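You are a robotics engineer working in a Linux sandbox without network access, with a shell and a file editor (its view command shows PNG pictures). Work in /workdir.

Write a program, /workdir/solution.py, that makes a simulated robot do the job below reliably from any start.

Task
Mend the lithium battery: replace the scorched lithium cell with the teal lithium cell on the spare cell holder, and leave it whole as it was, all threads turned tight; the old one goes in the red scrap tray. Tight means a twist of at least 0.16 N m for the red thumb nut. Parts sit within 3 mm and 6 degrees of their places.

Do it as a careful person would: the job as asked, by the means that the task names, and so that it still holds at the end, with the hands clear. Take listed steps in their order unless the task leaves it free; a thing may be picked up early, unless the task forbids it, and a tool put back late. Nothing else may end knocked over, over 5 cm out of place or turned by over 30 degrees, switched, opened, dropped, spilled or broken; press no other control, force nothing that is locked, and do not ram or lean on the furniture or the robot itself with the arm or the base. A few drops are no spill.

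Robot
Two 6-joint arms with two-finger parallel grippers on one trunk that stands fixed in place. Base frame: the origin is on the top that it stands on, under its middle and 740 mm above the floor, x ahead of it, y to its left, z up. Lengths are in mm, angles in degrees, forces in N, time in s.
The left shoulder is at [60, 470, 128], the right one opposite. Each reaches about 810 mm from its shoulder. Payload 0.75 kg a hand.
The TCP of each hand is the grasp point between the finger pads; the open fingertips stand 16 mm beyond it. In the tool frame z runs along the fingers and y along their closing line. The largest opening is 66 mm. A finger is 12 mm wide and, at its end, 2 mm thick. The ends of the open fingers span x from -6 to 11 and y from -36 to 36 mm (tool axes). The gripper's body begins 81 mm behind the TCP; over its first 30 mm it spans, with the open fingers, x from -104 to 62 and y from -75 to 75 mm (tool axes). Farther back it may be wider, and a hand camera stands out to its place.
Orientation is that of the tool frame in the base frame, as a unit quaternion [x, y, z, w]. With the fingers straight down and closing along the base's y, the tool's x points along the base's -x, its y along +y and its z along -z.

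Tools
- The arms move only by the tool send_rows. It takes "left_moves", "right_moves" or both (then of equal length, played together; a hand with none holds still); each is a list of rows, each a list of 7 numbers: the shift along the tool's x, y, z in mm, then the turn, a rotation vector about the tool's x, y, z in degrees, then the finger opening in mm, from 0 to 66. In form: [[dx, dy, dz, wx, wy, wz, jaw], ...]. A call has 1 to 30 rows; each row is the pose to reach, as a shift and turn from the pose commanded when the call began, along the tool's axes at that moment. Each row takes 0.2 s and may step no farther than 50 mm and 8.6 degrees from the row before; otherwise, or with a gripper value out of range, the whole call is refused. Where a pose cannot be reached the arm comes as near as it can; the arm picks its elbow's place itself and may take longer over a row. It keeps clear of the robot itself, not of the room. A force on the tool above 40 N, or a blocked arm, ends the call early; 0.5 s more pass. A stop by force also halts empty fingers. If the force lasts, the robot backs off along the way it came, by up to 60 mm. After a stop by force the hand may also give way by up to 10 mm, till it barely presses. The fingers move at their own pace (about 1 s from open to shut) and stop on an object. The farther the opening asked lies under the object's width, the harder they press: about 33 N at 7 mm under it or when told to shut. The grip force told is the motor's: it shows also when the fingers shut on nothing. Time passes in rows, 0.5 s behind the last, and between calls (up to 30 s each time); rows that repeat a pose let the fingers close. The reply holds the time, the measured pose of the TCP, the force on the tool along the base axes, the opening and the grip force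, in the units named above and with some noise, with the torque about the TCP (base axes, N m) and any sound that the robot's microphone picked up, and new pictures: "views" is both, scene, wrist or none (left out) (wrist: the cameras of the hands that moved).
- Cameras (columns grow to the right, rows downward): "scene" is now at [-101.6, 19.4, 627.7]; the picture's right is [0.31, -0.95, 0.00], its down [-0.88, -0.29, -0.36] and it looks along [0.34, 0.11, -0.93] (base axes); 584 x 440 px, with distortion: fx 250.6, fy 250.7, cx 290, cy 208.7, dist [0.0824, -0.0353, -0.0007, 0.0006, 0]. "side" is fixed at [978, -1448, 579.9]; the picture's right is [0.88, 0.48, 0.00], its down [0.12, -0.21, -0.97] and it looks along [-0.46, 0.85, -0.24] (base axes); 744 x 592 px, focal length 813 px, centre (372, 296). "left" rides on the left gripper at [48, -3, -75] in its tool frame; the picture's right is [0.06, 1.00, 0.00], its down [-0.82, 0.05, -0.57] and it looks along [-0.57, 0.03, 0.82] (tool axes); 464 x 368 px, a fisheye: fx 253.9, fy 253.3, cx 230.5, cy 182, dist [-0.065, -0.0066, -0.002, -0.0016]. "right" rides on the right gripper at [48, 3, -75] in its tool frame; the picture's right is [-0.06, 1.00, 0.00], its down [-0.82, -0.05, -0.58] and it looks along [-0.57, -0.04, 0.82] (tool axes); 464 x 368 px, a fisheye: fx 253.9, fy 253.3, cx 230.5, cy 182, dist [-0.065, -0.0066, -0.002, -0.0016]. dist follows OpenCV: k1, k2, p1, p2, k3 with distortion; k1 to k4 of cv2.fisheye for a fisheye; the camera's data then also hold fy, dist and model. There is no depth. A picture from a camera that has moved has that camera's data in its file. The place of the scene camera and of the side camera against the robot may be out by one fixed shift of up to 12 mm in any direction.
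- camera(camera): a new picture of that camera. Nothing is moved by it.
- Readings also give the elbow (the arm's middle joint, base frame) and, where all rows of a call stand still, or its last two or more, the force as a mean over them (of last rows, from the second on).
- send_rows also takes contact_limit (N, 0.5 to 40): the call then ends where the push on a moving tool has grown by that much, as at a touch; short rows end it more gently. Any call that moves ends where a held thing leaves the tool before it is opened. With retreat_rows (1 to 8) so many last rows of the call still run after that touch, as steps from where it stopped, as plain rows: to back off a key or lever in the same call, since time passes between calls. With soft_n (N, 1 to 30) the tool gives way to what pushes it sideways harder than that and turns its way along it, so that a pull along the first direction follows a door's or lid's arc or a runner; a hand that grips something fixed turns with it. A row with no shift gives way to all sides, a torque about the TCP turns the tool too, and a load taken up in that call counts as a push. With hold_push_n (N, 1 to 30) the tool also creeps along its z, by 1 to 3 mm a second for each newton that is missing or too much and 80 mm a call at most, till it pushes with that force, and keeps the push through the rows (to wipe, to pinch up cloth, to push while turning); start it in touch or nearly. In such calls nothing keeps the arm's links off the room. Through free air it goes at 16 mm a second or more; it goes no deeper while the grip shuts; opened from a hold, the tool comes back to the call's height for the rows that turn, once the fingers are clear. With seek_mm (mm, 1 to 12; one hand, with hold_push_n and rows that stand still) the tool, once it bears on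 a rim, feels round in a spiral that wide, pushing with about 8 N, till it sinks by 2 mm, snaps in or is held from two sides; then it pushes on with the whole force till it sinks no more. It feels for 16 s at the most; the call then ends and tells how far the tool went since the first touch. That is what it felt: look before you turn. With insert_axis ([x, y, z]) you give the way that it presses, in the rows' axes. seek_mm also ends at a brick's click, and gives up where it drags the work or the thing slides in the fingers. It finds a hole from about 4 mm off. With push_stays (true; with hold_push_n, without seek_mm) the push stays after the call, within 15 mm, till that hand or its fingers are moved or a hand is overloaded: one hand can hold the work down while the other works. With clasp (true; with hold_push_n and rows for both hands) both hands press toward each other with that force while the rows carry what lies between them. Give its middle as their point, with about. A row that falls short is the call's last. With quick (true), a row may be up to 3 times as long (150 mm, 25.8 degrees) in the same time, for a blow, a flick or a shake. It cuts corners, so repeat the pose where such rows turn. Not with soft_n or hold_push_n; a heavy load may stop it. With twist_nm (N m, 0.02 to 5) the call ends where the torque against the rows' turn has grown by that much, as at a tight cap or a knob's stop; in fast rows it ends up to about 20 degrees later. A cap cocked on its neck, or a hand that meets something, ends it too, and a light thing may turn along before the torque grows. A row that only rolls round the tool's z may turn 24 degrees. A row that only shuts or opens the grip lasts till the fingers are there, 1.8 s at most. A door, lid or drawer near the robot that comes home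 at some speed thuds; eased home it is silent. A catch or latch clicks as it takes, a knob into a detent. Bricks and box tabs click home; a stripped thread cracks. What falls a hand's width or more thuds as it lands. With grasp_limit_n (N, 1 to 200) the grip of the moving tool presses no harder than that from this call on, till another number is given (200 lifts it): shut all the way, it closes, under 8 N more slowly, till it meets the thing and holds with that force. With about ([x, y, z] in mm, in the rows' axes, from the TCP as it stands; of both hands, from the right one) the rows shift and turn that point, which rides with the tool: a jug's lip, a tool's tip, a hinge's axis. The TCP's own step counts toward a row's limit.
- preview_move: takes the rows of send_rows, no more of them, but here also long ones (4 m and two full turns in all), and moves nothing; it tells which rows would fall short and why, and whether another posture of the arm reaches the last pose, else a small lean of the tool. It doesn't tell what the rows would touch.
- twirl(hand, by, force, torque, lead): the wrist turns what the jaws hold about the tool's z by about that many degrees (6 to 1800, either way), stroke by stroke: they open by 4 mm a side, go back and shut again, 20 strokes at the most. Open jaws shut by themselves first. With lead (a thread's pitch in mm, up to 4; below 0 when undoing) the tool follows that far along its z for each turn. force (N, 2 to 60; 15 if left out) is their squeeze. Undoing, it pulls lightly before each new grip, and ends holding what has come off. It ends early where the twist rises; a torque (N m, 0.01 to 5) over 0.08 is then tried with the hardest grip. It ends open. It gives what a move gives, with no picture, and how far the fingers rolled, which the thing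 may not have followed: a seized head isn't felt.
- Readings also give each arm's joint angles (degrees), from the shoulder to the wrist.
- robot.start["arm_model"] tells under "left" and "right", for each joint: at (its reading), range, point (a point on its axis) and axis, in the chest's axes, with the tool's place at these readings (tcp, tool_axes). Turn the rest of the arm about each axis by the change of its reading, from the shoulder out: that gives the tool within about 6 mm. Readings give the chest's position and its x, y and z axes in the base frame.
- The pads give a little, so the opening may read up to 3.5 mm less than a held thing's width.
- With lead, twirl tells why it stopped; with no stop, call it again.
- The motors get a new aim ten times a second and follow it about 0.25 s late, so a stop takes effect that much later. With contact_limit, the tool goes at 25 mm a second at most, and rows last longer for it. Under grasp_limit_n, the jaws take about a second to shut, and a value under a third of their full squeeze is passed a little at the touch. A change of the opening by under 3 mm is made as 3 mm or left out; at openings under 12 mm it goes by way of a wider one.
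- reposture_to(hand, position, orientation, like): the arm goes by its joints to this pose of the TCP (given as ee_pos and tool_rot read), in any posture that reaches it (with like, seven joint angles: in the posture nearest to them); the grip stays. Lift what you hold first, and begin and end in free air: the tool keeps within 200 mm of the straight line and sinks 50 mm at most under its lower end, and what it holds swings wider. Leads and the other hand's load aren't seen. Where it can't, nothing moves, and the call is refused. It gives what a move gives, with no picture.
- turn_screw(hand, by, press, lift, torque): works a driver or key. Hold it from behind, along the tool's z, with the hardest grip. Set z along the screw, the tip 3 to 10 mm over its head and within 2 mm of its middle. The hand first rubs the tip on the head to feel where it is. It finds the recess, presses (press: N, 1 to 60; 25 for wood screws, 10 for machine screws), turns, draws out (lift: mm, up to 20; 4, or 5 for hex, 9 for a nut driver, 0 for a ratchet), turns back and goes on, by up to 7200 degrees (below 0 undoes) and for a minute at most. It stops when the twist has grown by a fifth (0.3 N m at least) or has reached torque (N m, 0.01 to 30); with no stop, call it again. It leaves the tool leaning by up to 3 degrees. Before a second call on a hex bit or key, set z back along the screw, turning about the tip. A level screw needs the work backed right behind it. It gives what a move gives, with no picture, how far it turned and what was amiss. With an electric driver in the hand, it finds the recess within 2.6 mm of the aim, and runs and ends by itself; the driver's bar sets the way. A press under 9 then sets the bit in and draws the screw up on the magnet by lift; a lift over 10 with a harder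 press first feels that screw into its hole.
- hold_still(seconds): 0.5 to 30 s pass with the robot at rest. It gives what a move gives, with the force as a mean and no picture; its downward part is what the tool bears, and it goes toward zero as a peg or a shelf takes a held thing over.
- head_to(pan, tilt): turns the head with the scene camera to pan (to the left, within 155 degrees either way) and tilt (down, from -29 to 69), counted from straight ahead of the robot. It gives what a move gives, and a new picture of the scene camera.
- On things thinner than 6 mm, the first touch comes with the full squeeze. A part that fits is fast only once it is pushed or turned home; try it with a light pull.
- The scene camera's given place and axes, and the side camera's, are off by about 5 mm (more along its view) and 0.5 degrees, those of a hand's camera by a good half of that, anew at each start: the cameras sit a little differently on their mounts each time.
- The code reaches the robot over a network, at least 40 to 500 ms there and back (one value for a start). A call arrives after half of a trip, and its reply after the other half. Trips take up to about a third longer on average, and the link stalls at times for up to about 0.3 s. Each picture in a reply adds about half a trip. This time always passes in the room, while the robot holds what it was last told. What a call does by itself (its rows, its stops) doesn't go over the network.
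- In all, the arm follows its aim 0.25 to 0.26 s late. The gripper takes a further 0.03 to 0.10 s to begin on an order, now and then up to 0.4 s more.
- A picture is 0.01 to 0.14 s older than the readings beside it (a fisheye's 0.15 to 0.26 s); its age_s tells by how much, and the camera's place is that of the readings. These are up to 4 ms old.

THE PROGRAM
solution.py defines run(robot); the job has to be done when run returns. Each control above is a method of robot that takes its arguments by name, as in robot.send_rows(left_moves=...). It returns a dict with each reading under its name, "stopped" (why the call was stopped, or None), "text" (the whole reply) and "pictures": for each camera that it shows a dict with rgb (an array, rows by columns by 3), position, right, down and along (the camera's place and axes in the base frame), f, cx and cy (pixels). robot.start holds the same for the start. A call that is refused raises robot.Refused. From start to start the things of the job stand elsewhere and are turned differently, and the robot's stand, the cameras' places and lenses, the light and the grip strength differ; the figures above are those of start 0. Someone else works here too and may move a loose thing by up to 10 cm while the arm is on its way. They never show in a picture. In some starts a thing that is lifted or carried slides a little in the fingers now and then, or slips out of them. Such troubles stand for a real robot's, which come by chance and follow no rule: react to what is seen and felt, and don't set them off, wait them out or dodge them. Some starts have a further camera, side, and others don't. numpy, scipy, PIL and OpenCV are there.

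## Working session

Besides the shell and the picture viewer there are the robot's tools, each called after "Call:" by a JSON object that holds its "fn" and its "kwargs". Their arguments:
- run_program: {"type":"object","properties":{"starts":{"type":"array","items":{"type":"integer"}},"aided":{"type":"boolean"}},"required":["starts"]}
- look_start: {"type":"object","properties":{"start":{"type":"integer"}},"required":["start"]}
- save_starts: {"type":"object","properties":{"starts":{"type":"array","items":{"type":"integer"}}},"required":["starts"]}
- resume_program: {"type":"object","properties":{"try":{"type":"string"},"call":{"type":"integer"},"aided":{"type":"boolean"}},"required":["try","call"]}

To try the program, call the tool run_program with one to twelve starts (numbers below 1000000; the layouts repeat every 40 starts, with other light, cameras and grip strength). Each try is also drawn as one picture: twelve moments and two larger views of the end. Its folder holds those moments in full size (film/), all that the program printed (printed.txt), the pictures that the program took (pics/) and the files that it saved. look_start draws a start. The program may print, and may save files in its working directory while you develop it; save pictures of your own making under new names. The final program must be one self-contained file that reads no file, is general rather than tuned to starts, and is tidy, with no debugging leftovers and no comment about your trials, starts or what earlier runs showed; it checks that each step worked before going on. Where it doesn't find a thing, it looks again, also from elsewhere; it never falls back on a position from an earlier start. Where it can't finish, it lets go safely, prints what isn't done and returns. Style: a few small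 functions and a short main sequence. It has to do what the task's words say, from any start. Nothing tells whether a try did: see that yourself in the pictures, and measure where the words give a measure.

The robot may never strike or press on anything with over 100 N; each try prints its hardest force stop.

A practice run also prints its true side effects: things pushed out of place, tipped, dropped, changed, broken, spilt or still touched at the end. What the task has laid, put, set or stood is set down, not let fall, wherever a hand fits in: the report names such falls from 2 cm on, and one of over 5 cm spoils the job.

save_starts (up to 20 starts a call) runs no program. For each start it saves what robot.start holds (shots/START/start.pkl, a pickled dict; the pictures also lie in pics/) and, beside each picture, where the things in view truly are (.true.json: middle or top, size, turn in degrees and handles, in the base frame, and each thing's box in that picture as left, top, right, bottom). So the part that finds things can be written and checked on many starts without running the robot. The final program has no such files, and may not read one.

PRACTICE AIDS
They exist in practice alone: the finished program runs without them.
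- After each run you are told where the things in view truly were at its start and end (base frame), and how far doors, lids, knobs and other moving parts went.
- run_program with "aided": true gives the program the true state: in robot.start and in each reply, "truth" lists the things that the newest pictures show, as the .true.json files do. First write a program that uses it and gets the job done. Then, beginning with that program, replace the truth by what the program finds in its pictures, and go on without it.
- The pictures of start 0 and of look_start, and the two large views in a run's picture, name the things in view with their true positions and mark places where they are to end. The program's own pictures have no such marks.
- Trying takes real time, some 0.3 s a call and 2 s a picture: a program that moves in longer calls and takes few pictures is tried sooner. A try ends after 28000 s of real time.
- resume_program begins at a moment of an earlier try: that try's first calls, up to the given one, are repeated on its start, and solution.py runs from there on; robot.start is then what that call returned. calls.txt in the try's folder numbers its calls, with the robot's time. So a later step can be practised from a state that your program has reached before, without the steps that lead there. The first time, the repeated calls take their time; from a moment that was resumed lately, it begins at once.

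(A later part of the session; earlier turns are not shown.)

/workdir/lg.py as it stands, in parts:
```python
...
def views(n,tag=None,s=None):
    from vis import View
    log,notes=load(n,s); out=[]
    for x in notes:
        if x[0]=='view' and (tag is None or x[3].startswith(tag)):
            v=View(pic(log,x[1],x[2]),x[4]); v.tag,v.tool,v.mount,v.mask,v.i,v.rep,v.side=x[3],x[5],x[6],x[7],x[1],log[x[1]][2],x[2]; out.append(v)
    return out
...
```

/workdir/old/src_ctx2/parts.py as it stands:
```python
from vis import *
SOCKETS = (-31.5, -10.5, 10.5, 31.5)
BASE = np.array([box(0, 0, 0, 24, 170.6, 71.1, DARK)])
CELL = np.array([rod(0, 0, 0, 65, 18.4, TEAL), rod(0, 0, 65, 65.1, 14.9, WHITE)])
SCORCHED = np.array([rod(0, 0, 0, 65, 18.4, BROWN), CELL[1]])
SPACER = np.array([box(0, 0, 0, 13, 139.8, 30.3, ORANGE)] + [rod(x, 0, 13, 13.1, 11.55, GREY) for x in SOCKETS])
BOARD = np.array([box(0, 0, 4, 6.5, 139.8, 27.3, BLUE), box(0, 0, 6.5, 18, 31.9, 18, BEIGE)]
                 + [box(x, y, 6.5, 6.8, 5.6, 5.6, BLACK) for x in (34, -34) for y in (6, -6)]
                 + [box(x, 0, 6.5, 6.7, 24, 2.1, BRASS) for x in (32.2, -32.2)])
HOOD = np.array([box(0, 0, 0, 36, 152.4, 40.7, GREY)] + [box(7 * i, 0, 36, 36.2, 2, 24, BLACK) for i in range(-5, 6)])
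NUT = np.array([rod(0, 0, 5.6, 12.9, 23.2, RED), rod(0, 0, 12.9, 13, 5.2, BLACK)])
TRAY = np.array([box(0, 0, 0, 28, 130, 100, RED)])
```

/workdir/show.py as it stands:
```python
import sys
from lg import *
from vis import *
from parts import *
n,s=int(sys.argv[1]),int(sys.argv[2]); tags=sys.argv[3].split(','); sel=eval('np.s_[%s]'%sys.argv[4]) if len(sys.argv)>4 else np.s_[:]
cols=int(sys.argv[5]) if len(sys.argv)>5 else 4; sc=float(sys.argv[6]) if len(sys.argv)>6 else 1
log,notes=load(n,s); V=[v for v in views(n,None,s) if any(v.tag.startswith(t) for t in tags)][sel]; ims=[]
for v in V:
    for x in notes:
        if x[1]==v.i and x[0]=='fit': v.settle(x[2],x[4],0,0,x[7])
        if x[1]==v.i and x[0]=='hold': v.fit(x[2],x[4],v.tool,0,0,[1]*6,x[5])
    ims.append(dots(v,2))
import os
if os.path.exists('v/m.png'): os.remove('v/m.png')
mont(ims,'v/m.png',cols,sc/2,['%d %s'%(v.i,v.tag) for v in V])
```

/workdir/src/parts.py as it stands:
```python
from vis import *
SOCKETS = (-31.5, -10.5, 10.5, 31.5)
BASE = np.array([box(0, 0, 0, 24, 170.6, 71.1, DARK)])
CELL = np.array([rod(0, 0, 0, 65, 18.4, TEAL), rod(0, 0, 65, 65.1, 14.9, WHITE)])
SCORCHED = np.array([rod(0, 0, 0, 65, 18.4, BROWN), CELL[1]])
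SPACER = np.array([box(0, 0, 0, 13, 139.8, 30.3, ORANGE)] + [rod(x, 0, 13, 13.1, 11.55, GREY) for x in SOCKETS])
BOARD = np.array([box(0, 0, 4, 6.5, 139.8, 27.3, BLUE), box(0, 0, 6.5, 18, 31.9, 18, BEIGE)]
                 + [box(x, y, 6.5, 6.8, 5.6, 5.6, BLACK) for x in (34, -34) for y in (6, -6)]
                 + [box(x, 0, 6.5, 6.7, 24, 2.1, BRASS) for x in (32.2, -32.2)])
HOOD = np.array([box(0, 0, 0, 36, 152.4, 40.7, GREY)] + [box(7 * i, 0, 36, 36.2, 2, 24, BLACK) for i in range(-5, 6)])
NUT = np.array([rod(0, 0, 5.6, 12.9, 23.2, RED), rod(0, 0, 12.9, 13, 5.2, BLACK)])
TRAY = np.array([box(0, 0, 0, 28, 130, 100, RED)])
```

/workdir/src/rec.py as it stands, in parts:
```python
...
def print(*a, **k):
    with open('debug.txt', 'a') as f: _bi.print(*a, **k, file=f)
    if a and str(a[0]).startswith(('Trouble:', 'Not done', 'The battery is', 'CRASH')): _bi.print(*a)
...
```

```bash
cd /workdir && grep -v stroke runs/023_start41/debug.txt | cut -c1-190 | head -220
```

```text
scene battery 0.85 [272. -88.   0.] 
mount right [-1.6  0.2  3.  -0.4 -0.2  0. ] 0.99
   cal [17.3 18.1  1.2  1.6 -2.2 -2.8] 0.90
   cal [-1.   1.6  0.2  0.3  0.2 -0.1] 0.89
   cal [ 0.2 -0.3  0.1 -0.1  0.  -0.1] 0.84
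   cal [ 1.  -0.6 -0.4 -0.2 -0.5  0.1] 0.93
   cal [ 0.9 -0.2 -0.8 -0.1 -0.3 -0.1] 0.88
right [-0.1  0.3 -0.4 -1.7  2.3 -2.2 -0.  -0. ] 0.41
mount left [-1.5  1.8  1.5 -0.  -0.2 -0. ] 0.96
   cal [1.8 9.9 3.1 3.2 2.1 3.2] 0.87
   cal [-0.1  0.8 -0.  -0.2  0.   0.1] 0.90
   cal [-0.3 -0.3  0.9 -0.7  0.1  0.1] 0.90
   cal [-0.6  1.4  1.4  1.1  0.2  0. ] 0.83
   cal [-0.5 -2.  -1.6  0.   0.6 -0.2] 0.89
left [-1.3  0.5 -0.4 -3.  -1.2  3.5 -0.   0. ] 1.00
scene battery 0.85 [272. -88.   0.] 
offset [-6.4  7.   0. ]
scene tray 0.87 [240. 168.   0.] 
   confirm tray [(0.93, array([244., 156.,   0.]))] [(0.94, array([240.1, 161.5,  -0.5]))]
scene spare cell 0.83 [ 224. -272.    0.] 
   confirm spare cell [(0.43, array([ 224., -280.,    0.])), (0.27, array([ 244.9, -255.1,    9. ]))] [(0.58, array([ 229.7, -275. ,    0. ])), (0.19, array([ 263.7, -234.5,    9. ]))]
== 1 take off the nut call 35 t=87
   sight nut 25 battery [ 0.3 -2.3 -0.   0.8] 0.97
   sight nut 5 battery [ 0.2 -0.4  0.1  0.2] 0.97
   hold nut [ 0.8 -0.4 -0.5 -0.1  0.1 -0. ] z 17.1 0.61 22.3 px 2.2
   spot nut [ 124 -248    0] 60 35.1504
   hold nut [-1.  -0.1  1.4  0.   1.6 -0. ] z 15.8 0.86 22.3 px 1.2
   sight nut 8 nut [-0.8 -0.9 -0.2  0. ] 0.89
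== 2 take off the nut call 80 t=221
   sight nut 25 battery [ 1.   0.9 -0.3  0.3] 0.88
   sight nut 5 battery [ 0.  -0.4  0.1 -0. ] 0.87
   hold nut [ 1.1 -0.9  0.8 -0.2  0.2 -0. ] z 17.4 0.67 22.6 px 4.8
   spot nut [ 100 -188    0] 80 32.0
   hold nut [-1.   0.1  1.4  0.1  0.8  0. ] z 16.0 0.74 22.6 px 1.1
   sight nut 8 nut [-0.3 -1.1 -0.8 -0. ] 0.91
== 3 take off the hood call 117 t=320
   sight hood 25 battery [ 0.1 -0.4  0.4  0. ] 0.91
   sight hood 5 battery [-0.2 -0.1 -0.2  0.1] 0.92
   hold hood [ 0.3  0.5 -0.2  0.3  0.1  0.1] z 31.4 0.91 41.0 px 1.7
   spot hood [  40 -236    0] 100 33.5752
   hold hood [-0.  0.  0.  0.  0. -0.] z 31.4 0.95 41.0 px 0.1
   sight hood 8 hood [ 1.1  0.9  0.9 -0. ] 0.89
== 4 take off the board call 138 t=359
   sight board 25 battery [-0.6 -0.2 -0.  -0. ] 0.72
   sight board 5 battery [0.  0.3 0.2 0. ] 0.71
   hold board [-0.7 -0.   1.6 -0.2  1.1 -0.1] z 24.0 0.71 16.8 px 3.1
   spot board [148 -80   0] 80 34.3628
   hold board [ 0.4 -0.1 -1.3 -0.2 -0.9  0. ] z 25.3 0.76 16.8 px 2.0
   sight board 8 board [ 0.3 -0.7  0.1 -0.1] 0.82
== 5 take off the spacer call 164 t=404
   sight spacer 25 battery [0.9 0.2 0.  0. ] 0.99
   sight spacer 5 battery [-0.1  0.2 -0.9 -0. ] 0.99
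   hold spacer [ 0.3 -0.2 -0.3  0.1 -0.4  0.2] z 19.7 0.91 29.0 px 1.9
   spot spacer [ 280 -380    0] 20 39.1504
   hold spacer [-0.2  0.1  0.1  0.2 -0.   0. ] z 19.6 0.92 29.0 px 0.5
   sight spacer 8 spacer [ 0.7  0.1 -0.6  0.3] 0.99
== 6 find the scorched cell call 185 t=442
   sight battery 25 battery [ 0.1 -0.2 -0.1 -0.5] 0.51
greens [ 0.9 -0.3  1.   1. ]
== 7 put it into the tray call 188 t=448
   sight scorched cell 25 battery [-0.2  0.1  0.7  0.4] 0.81
   sight scorched cell 5 battery [-0.1 -0.2 -0.3  0.1] 0.87
   hold scorched cell [ 1.8 -0.3 -1.5  0.8  0.3  0. ] z 54.8 0.64 16.8 px 6.2
   spot scorched cell [208  16   0] 80 33.6
   hold scorched cell [-0.3 -0.1 -0.1 -0.1  0.3 -0. ] z 54.9 0.96 16.8 px 0.6
   sight scorched cell 8 scorched cell [ 0.6 -0.4 -1.7 -0. ] 0.84
   sight scorched cell 25 scorched cell [-1.4 -0.2  0.1 -0. ] 0.93
   sight scorched cell 5 scorched cell [ 0.6  0.1  0.3 -0. ] 0.85
   hold scorched cell [ 0.  -1.   0.  -0.1 -0.3 -0. ] z 55.1 0.89 16.6 px 3.1
   sight tray 30 tray [ 0.9 -0.   0.1 -0.1] 0.95
   tray 0.014014014014014014
   hold scorched cell [ 5.1  0.5 -1.5 -0.5 -1.2 -0. ] z 56.5 0.26 16.6 px 14.3
Trouble: the scorched cell is not in the hand as it should be
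   at call 227 t=522
   sight tray 30 tray [-0.1 -0.1 -0.   0.1] 0.96
   tray 0.018018018018018018
   hold scorched cell [ 5.5  0.7 -1.5 -0.2 -1.4 -0. ] z 56.6 0.30 16.8 px 14.6
   sight tray 30 tray [-0.1  0.3 -0.1 -0.1] 0.95
   tray 0.07907907907907907
== 8 fit the cell call 240 t=554
   sight spare cell 25 spare cell [ 0.8  0.2 -0.1 -0. ] 0.70
   sight spare cell 5 spare cell [-0.1 -0.1 -1.3  0. ] 0.58
   hold spare cell [ 0.2  0.1 -0.8 -0.3  0.6 -0. ] z 54.6 0.87 16.8 px 2.0
   sight battery 25 battery [-0.1 -0.   0.6 -0. ] 0.84
   sight battery 6 battery [-0.1  0.2  0.1 -0. ] 0.87
   hold spare cell [-1.1 -0.3  1.1 -0.   0.3 -0. ] z 53.5 0.88 16.8 px 1.4
   gate 73 [-0.1 -0.2] [-0.   0.2  0.1] at 65.2
   gate 24 [0.2 0.6] [-0.2 -0.2 -0.1] at 17.1
   gate 14 [-0.2 -0.2] [ 0.5 -0.2  0.1] at 7.2
   sight spare cell 6 battery [ 0.3 -0.  -0.8 -0. ] 0.86
   seat spare cell [ 0.1  0.2 -0.3  0.   0.5 -0. ] 0.78
== 9 fit the spacer call 266 t=602
   sight spacer 25 spacer [-0.7 -0.3  0.8 -0.1] 1.00
   sight spacer 5 spacer [ 0.7  0.2 -0.8  0.1] 0.99
   hold spacer [ 0.3  0.7  0.1  0.4 -0.5  0.1] z 18.3 0.90 29.0 px 2.2
   sight battery 25 battery [-0.2  0.5 -0.3  0. ] 0.68
   sight battery 6 battery [ 0.5  0.3 -1.   0. ] 0.76
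   hold spacer [-0.2  0.   0.3  0.4 -0.1  0.1] z 18.0 0.89 29.0 px 0.9
   gate 104 [-0.3  0.1] [ 0.2  0.7 -0.2] at 94.4
   gate 73 [-0.1  0.2] [ 0.3 -0.1  0.1] at 65.0
   gate 70 [ 0.3 -0.1] [ 0.4 -0.1  0. ] at 64.7
   sight spacer 6 battery [-0.1 -0.1  1.1 -0.1] 0.96
   seat spacer [ 0.2 -0.  -0.3  0.  -0.3  0. ] 0.98
== 10 fit the board call 295 t=650
   sight board 25 board [-0.2  0.   0.2  0. ] 0.88
   sight board 5 board [ 0.1 -0.2  0.2 -0.2] 0.83
   hold board [ 0.3 -0.1 -0.6 -0.3  0.1  0.2] z 25.0 0.74 16.8 px 1.1
   sight battery 25 battery [-0.  -0.2 -0.  -0.1] 1.00
   sight battery 6 battery [ 0.1 -0.2 -0.   0. ] 1.00
   hold board [-0.1  0.1  0.5 -0.1  0.8  0.1] z 24.0 0.84 16.8 px 1.3
   gate 104 [0.2 0.4] [-1.3 -0.2 -0.1] at 96.7
   gate 79 [-0.2 -0.1] [-0.2  0.  -0. ] at 74.9
   sight board 6 battery [0.1 0.4 0.8 0.1] 0.92
   seat board [ 0.1  0.1 -0.1  0.1 -0.1 -0. ] 0.97
== 11 fit the hood call 322 t=694
   sight hood 25 hood [ 0.5  0.2  0.1 -0. ] 0.81
   sight hood 5 hood [-8.5  6.9  0.8 -0.2] 0.03
Trouble: the hood is not where it was
   at call 327 t=703
scene hood 0.98 [  -4. -184.    0.] 
   confirm hood [(0.97, array([   0., -172.,    0.]))] [(0.47, array([  -9.4, -178.1,    1.3]))]
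scene hood 0.97 [   0. -188.    0.] 
   confirm hood [(0.97, array([   0., -168.,    0.]))] [(0.47, array([  -6.6, -176.9,    0.5]))]
scene hood 0.98 [  -4. -180.    0.] 
   confirm hood [(0.98, array([   0., -172.,    0.]))] [(0.87, array([   1.1, -175.8,    1.2]))]
   sight hood 25 hood [-0.  -0.2  0.1  0.1] 0.81
   sight hood 5 hood [-0.3 -0.1 -0.7 -0. ] 0.84
   hold hood [ 0.3 -0.2 -0.1  0.1  0.  -0. ] z 31.3 0.88 41.0 px 1.6
   sight battery 25 battery [-0.7  0.8 -0.1 -4.8] 0.14
Trouble: the battery is not where it was
   at call 359 t=774
scene battery 0.68 [268. -80.   0.] 
   confirm battery [(0.13, array([ 320., -108.,    0.]))] [(0.08, array([ 344.4, -107.9,    0.2]))]
scene battery 0.69 [272. -84.   0.] 
   confirm battery [(0.12, array([ 368., -148.,    0.]))] [(0.09, array([ 392.7, -153.5,    0.1]))]
scene battery 0.68 [268. -76.   0.] 
   confirm battery [(0.12, array([ 320., -104.,    0.]))] [(0.09, array([ 344.2, -109.1,    0.2]))]
   confirm battery [(0.1, array([ 340., -148.,    0.]))] []
   confirm battery [(0.62, array([264., -80.,   0.]))] [(0.76, array([264.9, -79.7,  -1.2]))]
   STOP stopped in row 9 (left hand): the force on the tool passed its limit at 40 N (the readings are from after the stop) (han ['right hand out of reach, approached as far as the arm can: 
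   STOP stopped in row 4 (right hand): the force on the tool passed its limit at 40 N (the readings are from after the stop) (ha ['right hand out of reach, approached as far as the arm can: 
   STOP stopped in row 4 (right hand): the arm was blocked (hand on the other arm); the commanded pose is now the measured one ['right hand out of reach, approached as far as the arm can: ro
   STOP None ['right hand out of reach, approached as far as the arm can: row 2 (row 2: the arm would meet the other arm; short by 5.0 mm and 1.0 degrees)']
   STOP None ['right hand out of reach, approached as far as the arm can: row 1 (row 1: the arm would meet the other arm; short by 7.0 mm and 0.0 degrees)']
   STOP None ['right hand out of reach, approached as far as the arm can: row 1 (row 1: the arm would meet the other arm; short by 6.0 mm and 0.0 degrees)']
   sight battery 25 battery [ 1.2 -0.5 -0.   0.3] 0.95
   STOP None ['right hand out of reach, approached as far as the arm can: row 1 (row 1: the arm would meet the other arm; short by 6.0 mm and 1.0 degrees)']
   STOP None ['right hand out of reach, approached as far as the arm can: row 1 (row 1: the arm would meet the other arm; short by 6.0 mm and 0.0 degrees)']
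   STOP None ['right hand out of reach, approached as far as the arm can: row 1 (row 1: the arm would meet the other arm; short by 6.0 mm and 0.0 degrees)']
   STOP None ['right hand out of reach, approached as far as the arm can: row 1 (row 1: the arm would meet the other arm; short by 6.0 mm and 0.0 degrees)']
   STOP None ['right hand out of reach, approached as far as the arm can: row 1 (row 1: the arm would meet the other arm; short by 6.0 mm and 0.0 degrees)']
   STOP None ['right hand out of reach, approached as far as the arm can: row 1 (row 1: the arm would meet the other arm; short by 6.0 mm and 0.0 degrees)']
   sight battery 6 battery [-0.1  0.   0.  -0. ] 1.00
   hold hood [-0.3  0.   0.3  0.1  0.2 -0. ] z 31.1 0.96 41.0 px 1.0
   STOP None ['right hand out of reach, approached as far as the arm can: row 1 (row 1: the arm would meet the other arm; short by 6.0 mm and 0.0 degrees)']
   STOP None ['right hand out of reach, approached as far as the arm can: row 1 (row 1: the arm would meet the other arm; short by 6.0 mm and 0.0 degrees)']
   STOP None ['right hand out of reach, approached as far as the arm can: row 1 (row 1: the arm would meet the other arm; short by 6.0 mm and 0.0 degrees)']
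   STOP None ['right hand out of reach, approached as far as the arm can: row 1 (row 1: the arm would meet the other arm; short by 6.0 mm and 0.0 degrees)']
   STOP None ['right hand out of reach, approached as far as the arm can: row 1 (row 1: the arm would meet the other arm; short by 5.0 mm and 0.0 degrees)']
   STOP None ['right hand out of reach, approached as far as the arm can: row 1 (row 1: the arm would meet the other arm; short by 6.0 mm and 0.0 degrees)']
   STOP None ['right hand out of reach, approached as far as the arm can: row 1 (row 1: the arm would meet the other arm; short by 6.0 mm and 0.0 degrees)']
   STOP None ['right hand out of reach, approached as far as the arm can: row 1 (row 1: the arm would meet the other arm; short by 6.0 mm and 0.0 degrees)']
   STOP None ['right hand out of reach, approached as far as the arm can: row 1 (row 1: the arm would meet the other arm; short by 6.0 mm and 0.0 degrees)']
   STOP None ['right hand out of reach, approached as far as the arm can: row 1 (row 1: the arm would meet the other arm; short by 6.0 mm and 0.0 degrees)']
   STOP None ['right hand out of reach, approached as far as the arm can: row 1 (row 1: the arm would meet the other arm; short by 6.0 mm and 0.0 degrees)']
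   STOP None ['right hand out of reach, approached as far as the arm can: row 1 (row 1: the arm would meet the other arm; short by 6.0 mm and 0.0 degrees)']
   STOP None ['right hand out of reach, approached as far as the arm can: row 1 (row 1: the arm would meet the other arm; short by 9.0 mm and 1.0 degrees)']
   gate 104 [-39. -17.] [-38.9 -17.  -18.3] at 167.8
   STOP None ['right hand out of reach, approached as far as the arm can: row 1 (row 1: the arm would meet the other arm; short by 7.0 mm and 1.0 degrees)']
   gate 104 [-39. -17.] [-38.8 -17.2 -18.3] at 167.8
   STOP None ['right hand out of reach, approached as far as the arm can: row 1 (row 1: the arm would meet the other arm; short by 8.0 mm and 1.0 degrees)']
   gate 104 [-39. -17.] [-38.7 -17.1 -18.3] at 167.7
   STOP None ['right hand out of reach, approached as far as the arm can: row 1 (row 1: the arm would meet the other arm; short by 8.0 mm and 1.0 degrees)']
   hold hood [-0.3  0.   0.2  0.   0.2 -0. ] z 31.1 0.96 41.0 px 0.9
   STOP None ['right hand out of reach, approached as far as the arm can: row 1 (row 1: the arm would meet the other arm; short by 6.0 mm and 0.0 degrees)']
   STOP None ['right hand out of reach, approached as far as the arm can: row 1 (row 1: the arm would meet the other arm; short by 6.0 mm and 0.0 degrees)']
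   STOP None ['right hand out of reach, approached as far as the arm can: row 1 (row 1: the arm would meet the other arm; short by 7.0 mm and 0.0 degrees)']
   STOP None ['right hand out of reach, approached as far as the arm can: row 1 (row 1: the arm would meet the other arm; short by 6.0 mm and 0.0 degrees)']
   STOP None ['right hand out of reach, approached as far as the arm can: row 1 (row 1: the arm would meet the other arm; short by 6.0 mm and 0.0 degrees)']
   STOP None ['right hand out of reach, approached as far as the arm can: row 1 (row 1: the arm would meet the other arm; short by 6.0 mm and 0.0 degrees)']
   sight battery 6 battery [ 0. -0. -0.  0.] 1.00
   hold hood [-0.3  0.1  0.2  0.1  0.2 -0. ] z 31.1 0.95 41.0 px 1.0
   STOP None ['right hand out of reach, approached as far as the arm can: row 1 (row 1: the arm would meet the other arm; short by 6.0 mm and 1.0 degrees)']
   STOP None ['right hand out of reach, approached as far as the arm can: row 1 (row 1: the arm would meet the other arm; short by 6.0 mm and 0.0 degrees)']
   STOP None ['right hand out of reach, approached as far as the arm can: row 1 (row 1: the arm would meet the other arm; short by 6.0 mm and 0.0 degrees)']
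   STOP None ['right hand out of reach, approached as far as the arm can: row 1 (row 1: the arm would meet the other arm; short by 6.0 mm and 0.0 degrees)']
   STOP None ['right hand out of reach, approached as far as the arm can: row 1 (row 1: the arm would meet the other arm; short by 7.0 mm and 0.0 degrees)']
   STOP None ['right hand out of reach, approached as far as the arm can: row 1 (row 1: the arm would meet the other arm; short by 6.0 mm and 0.0 degrees)']
   STOP None ['right hand out of reach, approached as far as the arm can: row 1 (row 1: the arm would meet the other arm; short by 7.0 mm and 0.0 degrees)']
   STOP None ['right hand out of reach, approached as far as the arm can: row 1 (row 1: the arm would meet the other arm; short by 6.0 mm and 0.0 degrees)']
   STOP None ['right hand out of reach, approached as far as the arm can: row 1 (row 1: the arm would meet the other arm; short by 6.0 mm and 0.0 degrees)']
   STOP None ['right hand out of reach, approached as far as the arm can: row 1 (row 1: the arm would meet the other arm; short by 7.0 mm and 0.0 degrees)']
   STOP None ['right hand out of reach, approached as far as the arm can: row 1 (row 1: the arm would meet the other arm; short by 6.0 mm and 0.0 degrees)']
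   STOP None ['right hand out of reach, approached as far as the arm can: row 1 (row 1: the arm would meet the other arm; short by 6.0 mm and 0.0 degrees)']
   STOP None ['right hand out of reach, approached as far as the arm can: row 1 (row 1: the arm would meet the other arm; short by 8.0 mm and 1.0 degrees)']
   gate 104 [-38.3 -16.7] [-38.3 -16.7 -18.3] at 167.1
   STOP None ['right hand out of reach, approached as far as the arm can: row 1 (row 1: the arm would meet the other arm; short by 9.0 mm and 1.0 degrees)']
   gate 104 [-38.3 -16.7] [-38.3 -16.7 -18.3] at 167.1
   STOP None ['right hand out of reach, approached as far as the arm can: row 1 (row 1: the arm would meet the other arm; short by 9.0 mm and 1.0 degrees)']
   gate 104 [-38.3 -16.7] [-38.3 -16.7 -18.3] at 167.0
   STOP None ['right hand out of reach, approached as far as the arm can: row 1 (row 1: the arm would meet the other arm; short by 8.0 mm and 1.0 degrees)']
   hold hood [-0.3  0.   0.2  0.1  0.2  0. ] z 31.1 0.96 41.0 px 0.9
   STOP None ['right hand out of reach, approached as far as the arm can: row 1 (row 1: the arm would meet the other arm; short by 6.0 mm and 0.0 degrees)']
   STOP None ['right hand out of reach, approached as far as the arm can: row 1 (row 1: the arm would meet the other arm; short by 6.0 mm and 0.0 degrees)']
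   STOP None ['right hand out of reach, approached as far as the arm can: row 1 (row 1: the arm would meet the other arm; short by 6.0 mm and 0.0 degrees)']
   STOP None ['right hand out of reach, approached as far as the arm can: row 1 (row 1: the arm would meet the other arm; short by 6.0 mm and 0.0 degrees)']
   STOP None ['right hand out of reach, approached as far as the arm can: row 1 (row 1: the arm would meet the other arm; short by 6.0 mm and 0.0 degrees)']
   STOP None ['right hand out of reach, approached as far as the arm can: row 1 (row 1: the arm would meet the other arm; short by 6.0 mm and 0.0 degrees)']
   sight battery 6 battery [ 0.1 -0.  -0.   0.2] 1.00
   hold hood [-0.3  0.   0.2  0.   0.2  0. ] z 31.1 0.96 41.0 px 0.9
   STOP None ['right hand out of reach, approached as far as the arm can: row 1 (row 1: the arm would meet the other arm; short by 6.0 mm and 0.0 degrees)']
   STOP None ['right hand out of reach, approached as far as the arm can: row 1 (row 1: the arm would meet the other arm; short by 6.0 mm and 0.0 degrees)']
   STOP None ['right hand out of reach, approached as far as the arm can: row 1 (row 1: the arm would meet the other arm; short by 6.0 mm and 0.0 degrees)']
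   STOP None ['right hand out of reach, approached as far as the arm can: row 1 (row 1: the arm would meet the other arm; short by 6.0 mm and 0.0 degrees)']
   STOP None ['right hand out of reach, approached as far as the arm can: row 1 (row 1: the arm would meet the other arm; short by 7.0 mm and 0.0 degrees)']
   STOP None ['right hand out of reach, approached as far as the arm can: row 1 (row 1: the arm would meet the other arm; short by 6.0 mm and 0.0 degrees)']
   STOP None ['right hand out of reach, approached as far as the arm can: row 1 (row 1: the arm would meet the other arm; short by 6.0 mm and 0.0 degrees)']
   STOP None ['right hand out of reach, approached as far as the arm can: row 1 (row 1: the arm would meet the other arm; short by 6.0 mm and 0.0 degrees)']
   STOP None ['right hand out of reach, approached as far as the arm can: row 1 (row 1: the arm would meet the other arm; short by 6.0 mm and 0.0 degrees)']
   STOP None ['right hand out of reach, approached as far as the arm can: row 1 (row 1: the arm would meet the other arm; short by 6.0 mm and 0.0 degrees)']
```

```bash
cd /workdir && python3 - <<'E'
from lg import *
V=views(23,None,41)
print([(v.i,v.tag,v.side) for v in V if 215<v.i<400])
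E
python3 show.py 23 41 "sight battery 25,confirm,hold scorched" ":" 5 .8
```

```text
[(216, 'sight scorched cell 5', 'left'), (221, 'hold scorched cell', 'left'), (224, 'hold scorched cell', 'left'), (224, 'sight tray 30', 'left'), (227, 'hold scorched cell', 'left'), (230, 'hold scorched cell', 'left'), (230, 'sight tray 30', 'left'), (233, 'hold scorched cell', 'left'), (240, 'hold scorched cell', 'left'), (240, 'sight tray 30', 'left'), (243, 'sight spare cell 25', 'right'), (245, 'sight spare cell 5', 'right'), (250, 'hold spare cell', 'right'), (253, 'sight battery 25', 'right'), (256, 'sight battery 6', 'right'), (256, 'hold spare cell', 'right'), (266, 'sight spare cell 6', 'right'), (266, 'seat spare cell', 'right'), (269, 'sight spacer 25', 'right'), (271, 'sight spacer 5', 'right'), (276, 'hold spacer', 'right'), (279, 'sight battery 25', 'right'), (281, 'sight battery 6', 'right'), (281, 'hold spacer', 'right'), (295, 'sight spacer 6', 'right'), (295, 'seat spacer', 'right'), (298, 'sight board 25', 'right'), (301, 'sight board 5', 'right'), (309, 'hold board', 'right'), (312, 'sight battery 25', 'right'), (314, 'sight battery 6', 'right'), (314, 'hold board', 'right'), (322, 'sight board 6', 'right'), (322, 'seat board', 'right'), (325, 'sight hood 25', 'right'), (327, 'sight hood 5', 'right'), (336, 'confirm hood', 'right'), (341, 'confirm hood', 'right'), (346, 'confirm hood', 'right'), (348, 'sight hood 25', 'right'), (351, 'sight hood 5', 'right'), (356, 'hold hood', 'right'), (359, 'sight battery 25', 'right'), (363, 'confirm battery', 'right'), (367, 'confirm battery', 'right'), (371, 'confirm battery', 'right'), (373, 'confirm battery', 'right'), (376, 'confirm battery', 'left'), (383, 'sight battery 25', 'right'), (390, 'sight battery 6', 'right'),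 (390, 'hold hood', 'right')]
```

View /workdir/v/m.png

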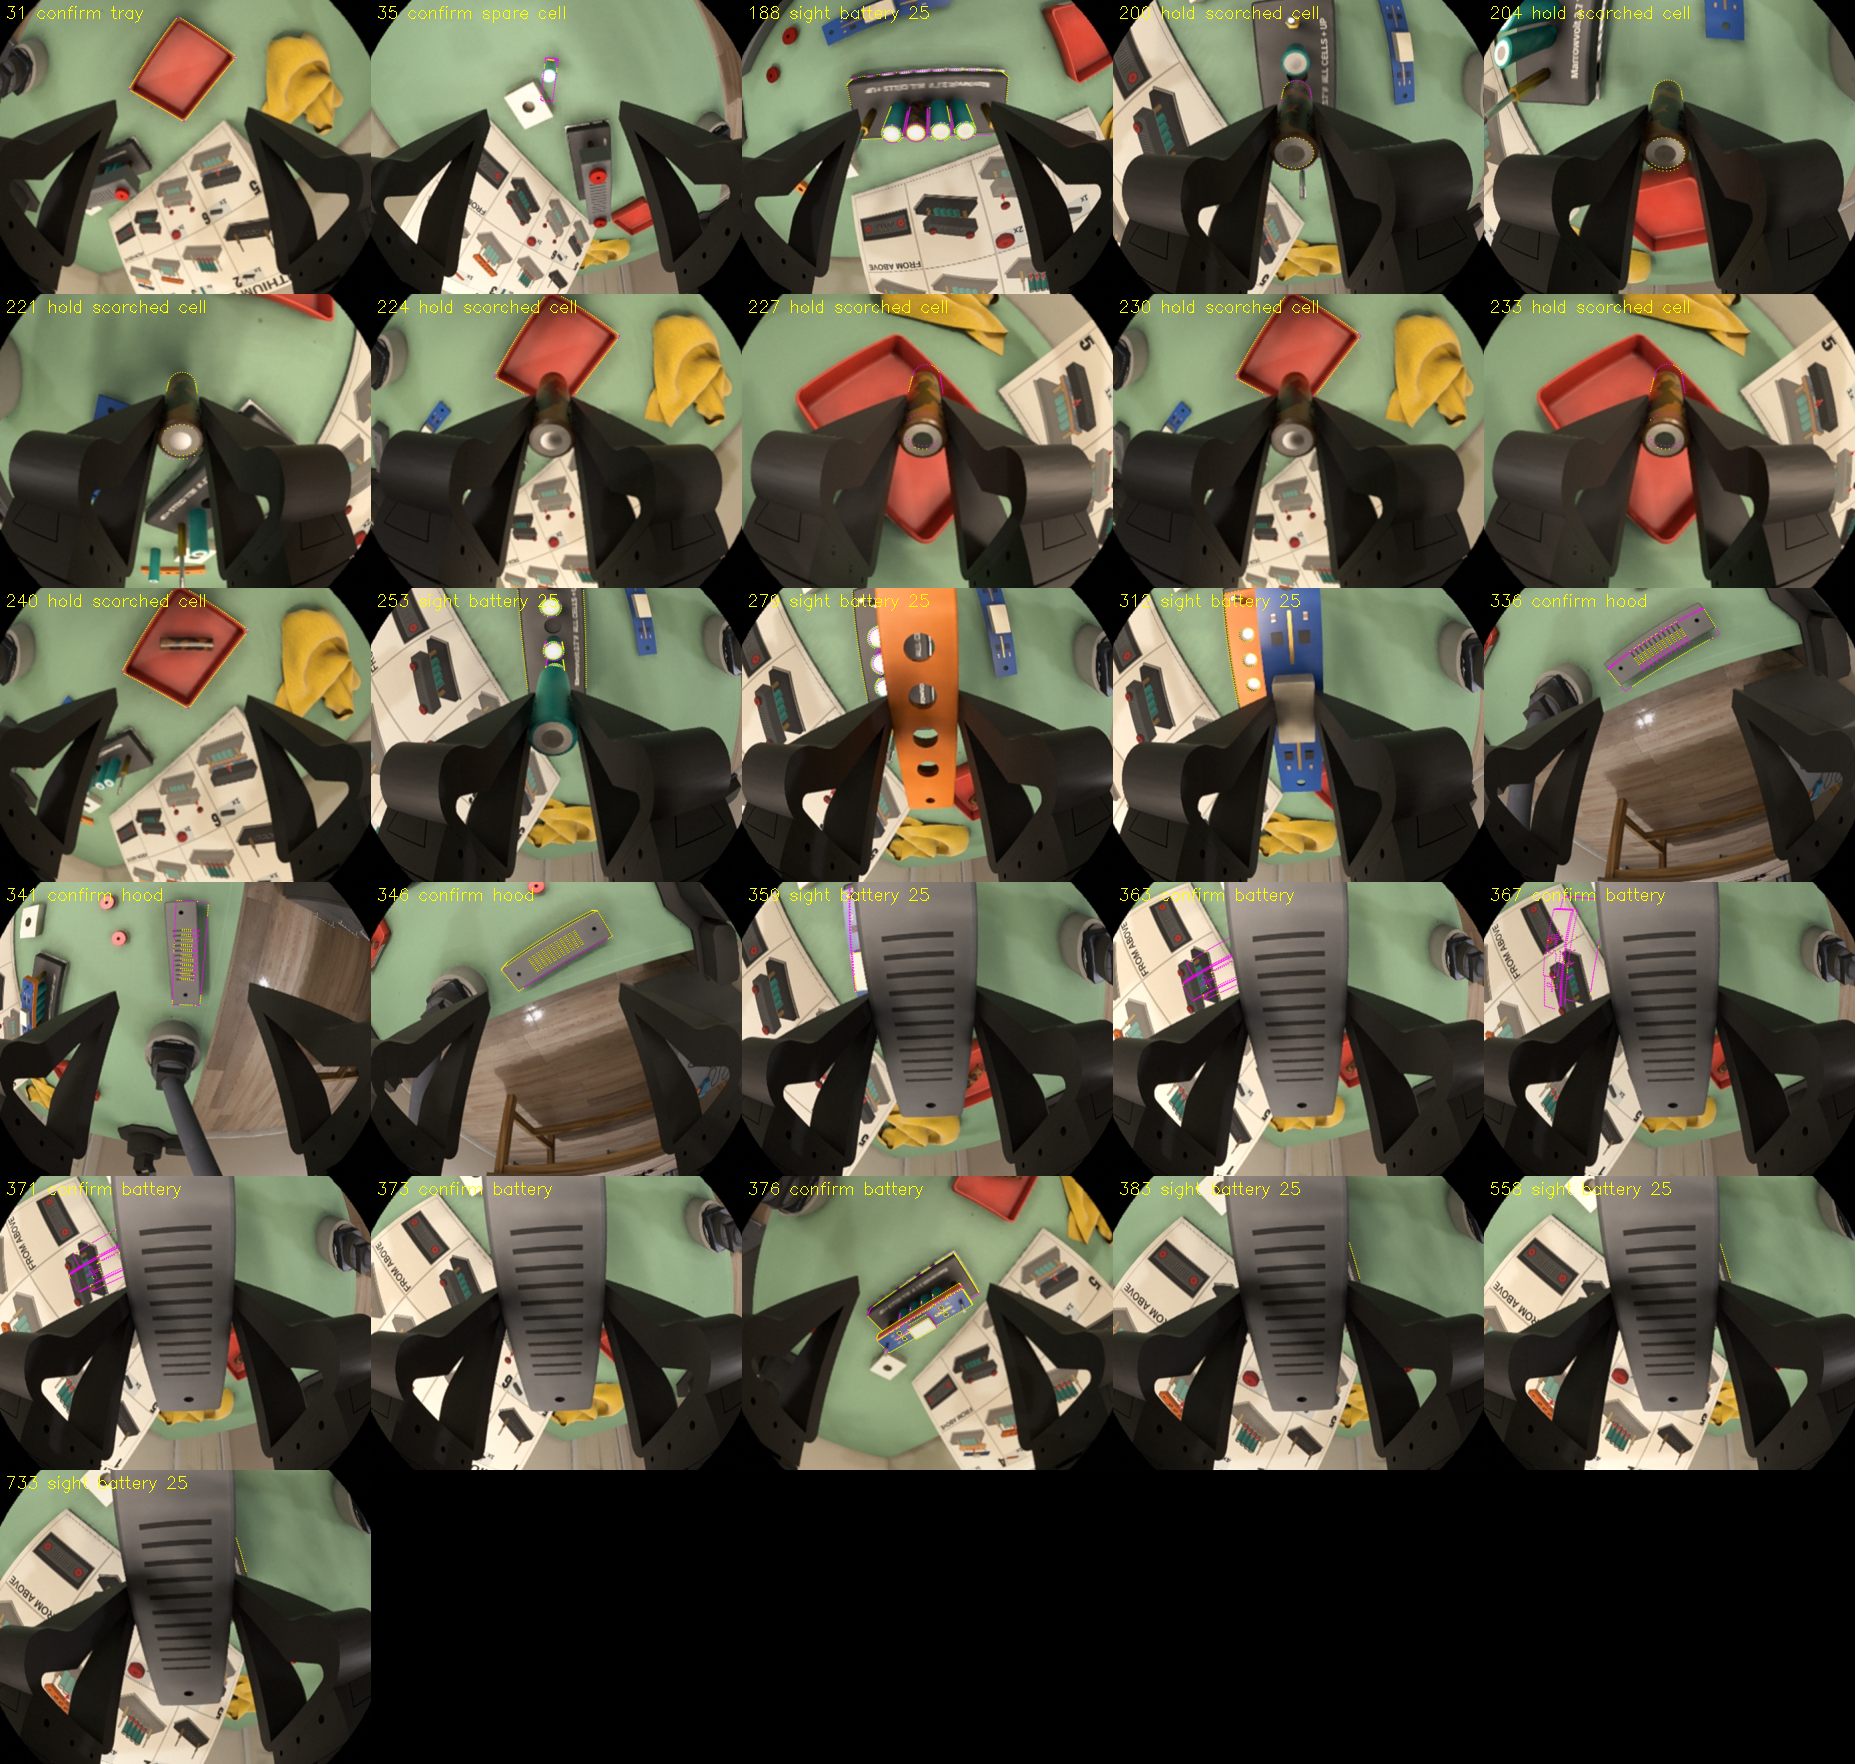

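```bash
cd /workdir && grep -v stroke runs/023_start69/debug.txt | cut -c1-170 | grep -n -E "confirm|scene|Trouble|==|spot|scorched|STOP" | head -60; python3 show.py 23 69 "confirm spare,hold scorched" ":" 4 .9
```

```text
1:scene battery 0.80 [140.  48.   0.] 
16:scene battery 0.80 [140.  48.   0.] 
18:scene tray 0.82 [244. 312.   0.] 
19:   confirm tray [(0.95, array([240., 300.,   0.]))] [(0.92, array([238.2, 304.1,  -1.4]))]
20:scene spare cell 0.53 [ 308. -260.    0.] 
21:   confirm spare cell [(0.0, array([0., 0., 0.])), (0.0, array([32.5,  0. ,  9. ]))] []
22:scene spare cell 0.55 [ 300. -252.    0.] 
23:   confirm spare cell [(0.0, array([0., 0., 0.])), (0.0, array([32.5,  0. ,  9. ]))] []
24:scene spare cell 0.40 [ 312. -264.    0.] 
25:   confirm spare cell [(0.0, array([0., 0., 0.])), (0.0, array([32.5,  0. ,  9. ]))] []
26:   confirm spare cell [(0.0, array([0., 0., 0.])), (0.0, array([32.5,  0. ,  9. ]))] []
27:   confirm spare cell [(0.0, array([0., 0., 0.])), (0.0, array([32.5,  0. ,  9. ]))] []
28:   confirm spare cell [(0.0, array([0., 0., 0.])), (0.0, array([68. , 93.6,  9. ]))] []
29:   confirm spare cell [(0.0, array([0., 0., 0.])), (0.0, array([32.5,  0. ,  9. ]))] []
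30:   confirm spare cell [(0.0, array([0., 0., 0.])), (0.0, array([32.5,  0. ,  9. ]))] []
31:   confirm spare cell [(0.21, array([444., -48.,   0.])), (0.16, array([412. , -46.4,   9. ]))] [(0.25, array([444.2, -75.8,   0.1])), (0.39, array([444.8, -73. ,   9.1])
32:== 1 take off the nut call 63 t=171
36:   spot nut [ 40 232   0] 260 33.5752
39:== 2 take off the nut call 102 t=289
43:   spot nut [ 100 -236    0] 80 87.08839
46:== 3 take off the hood call 143 t=411
50:   spot hood [124 244   0] 120 31.9628
53:== 4 take off the board call 168 t=463
57:   spot board [256 112   0] 300 36.787598
60:== 5 take off the spacer call 194 t=516
64:   spot spacer [244  -8   0] 300 31.9628
67:== 6 find the scorched cell call 219 t=568
70:== 7 put it into the tray call 222 t=574
71:   sight scorched cell 25 battery [-0.8 -0.3  1.1  0.1] 0.85
72:   sight scorched cell 5 battery [-0.6  0.1 -0.7  0. ] 0.85
73:   hold scorched cell [ 5.4  1.8 -2.5  0.2 -0.9 -0. ] z 56.3 0.21 16.8 px 16.6
74:Trouble: the scorched cell is not in the hand as it should be
78:   hold scorched cell [-1.3 -0.2 -3.5 -0.1  0.2  0. ] z 57.4 0.63 16.8 px 4.5
81:== 8 fit the cell call 244 t=620
82:Trouble: lying
84:Trouble: lying
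86:Trouble: lying
88:Trouble: lying
90:Trouble: lying
```

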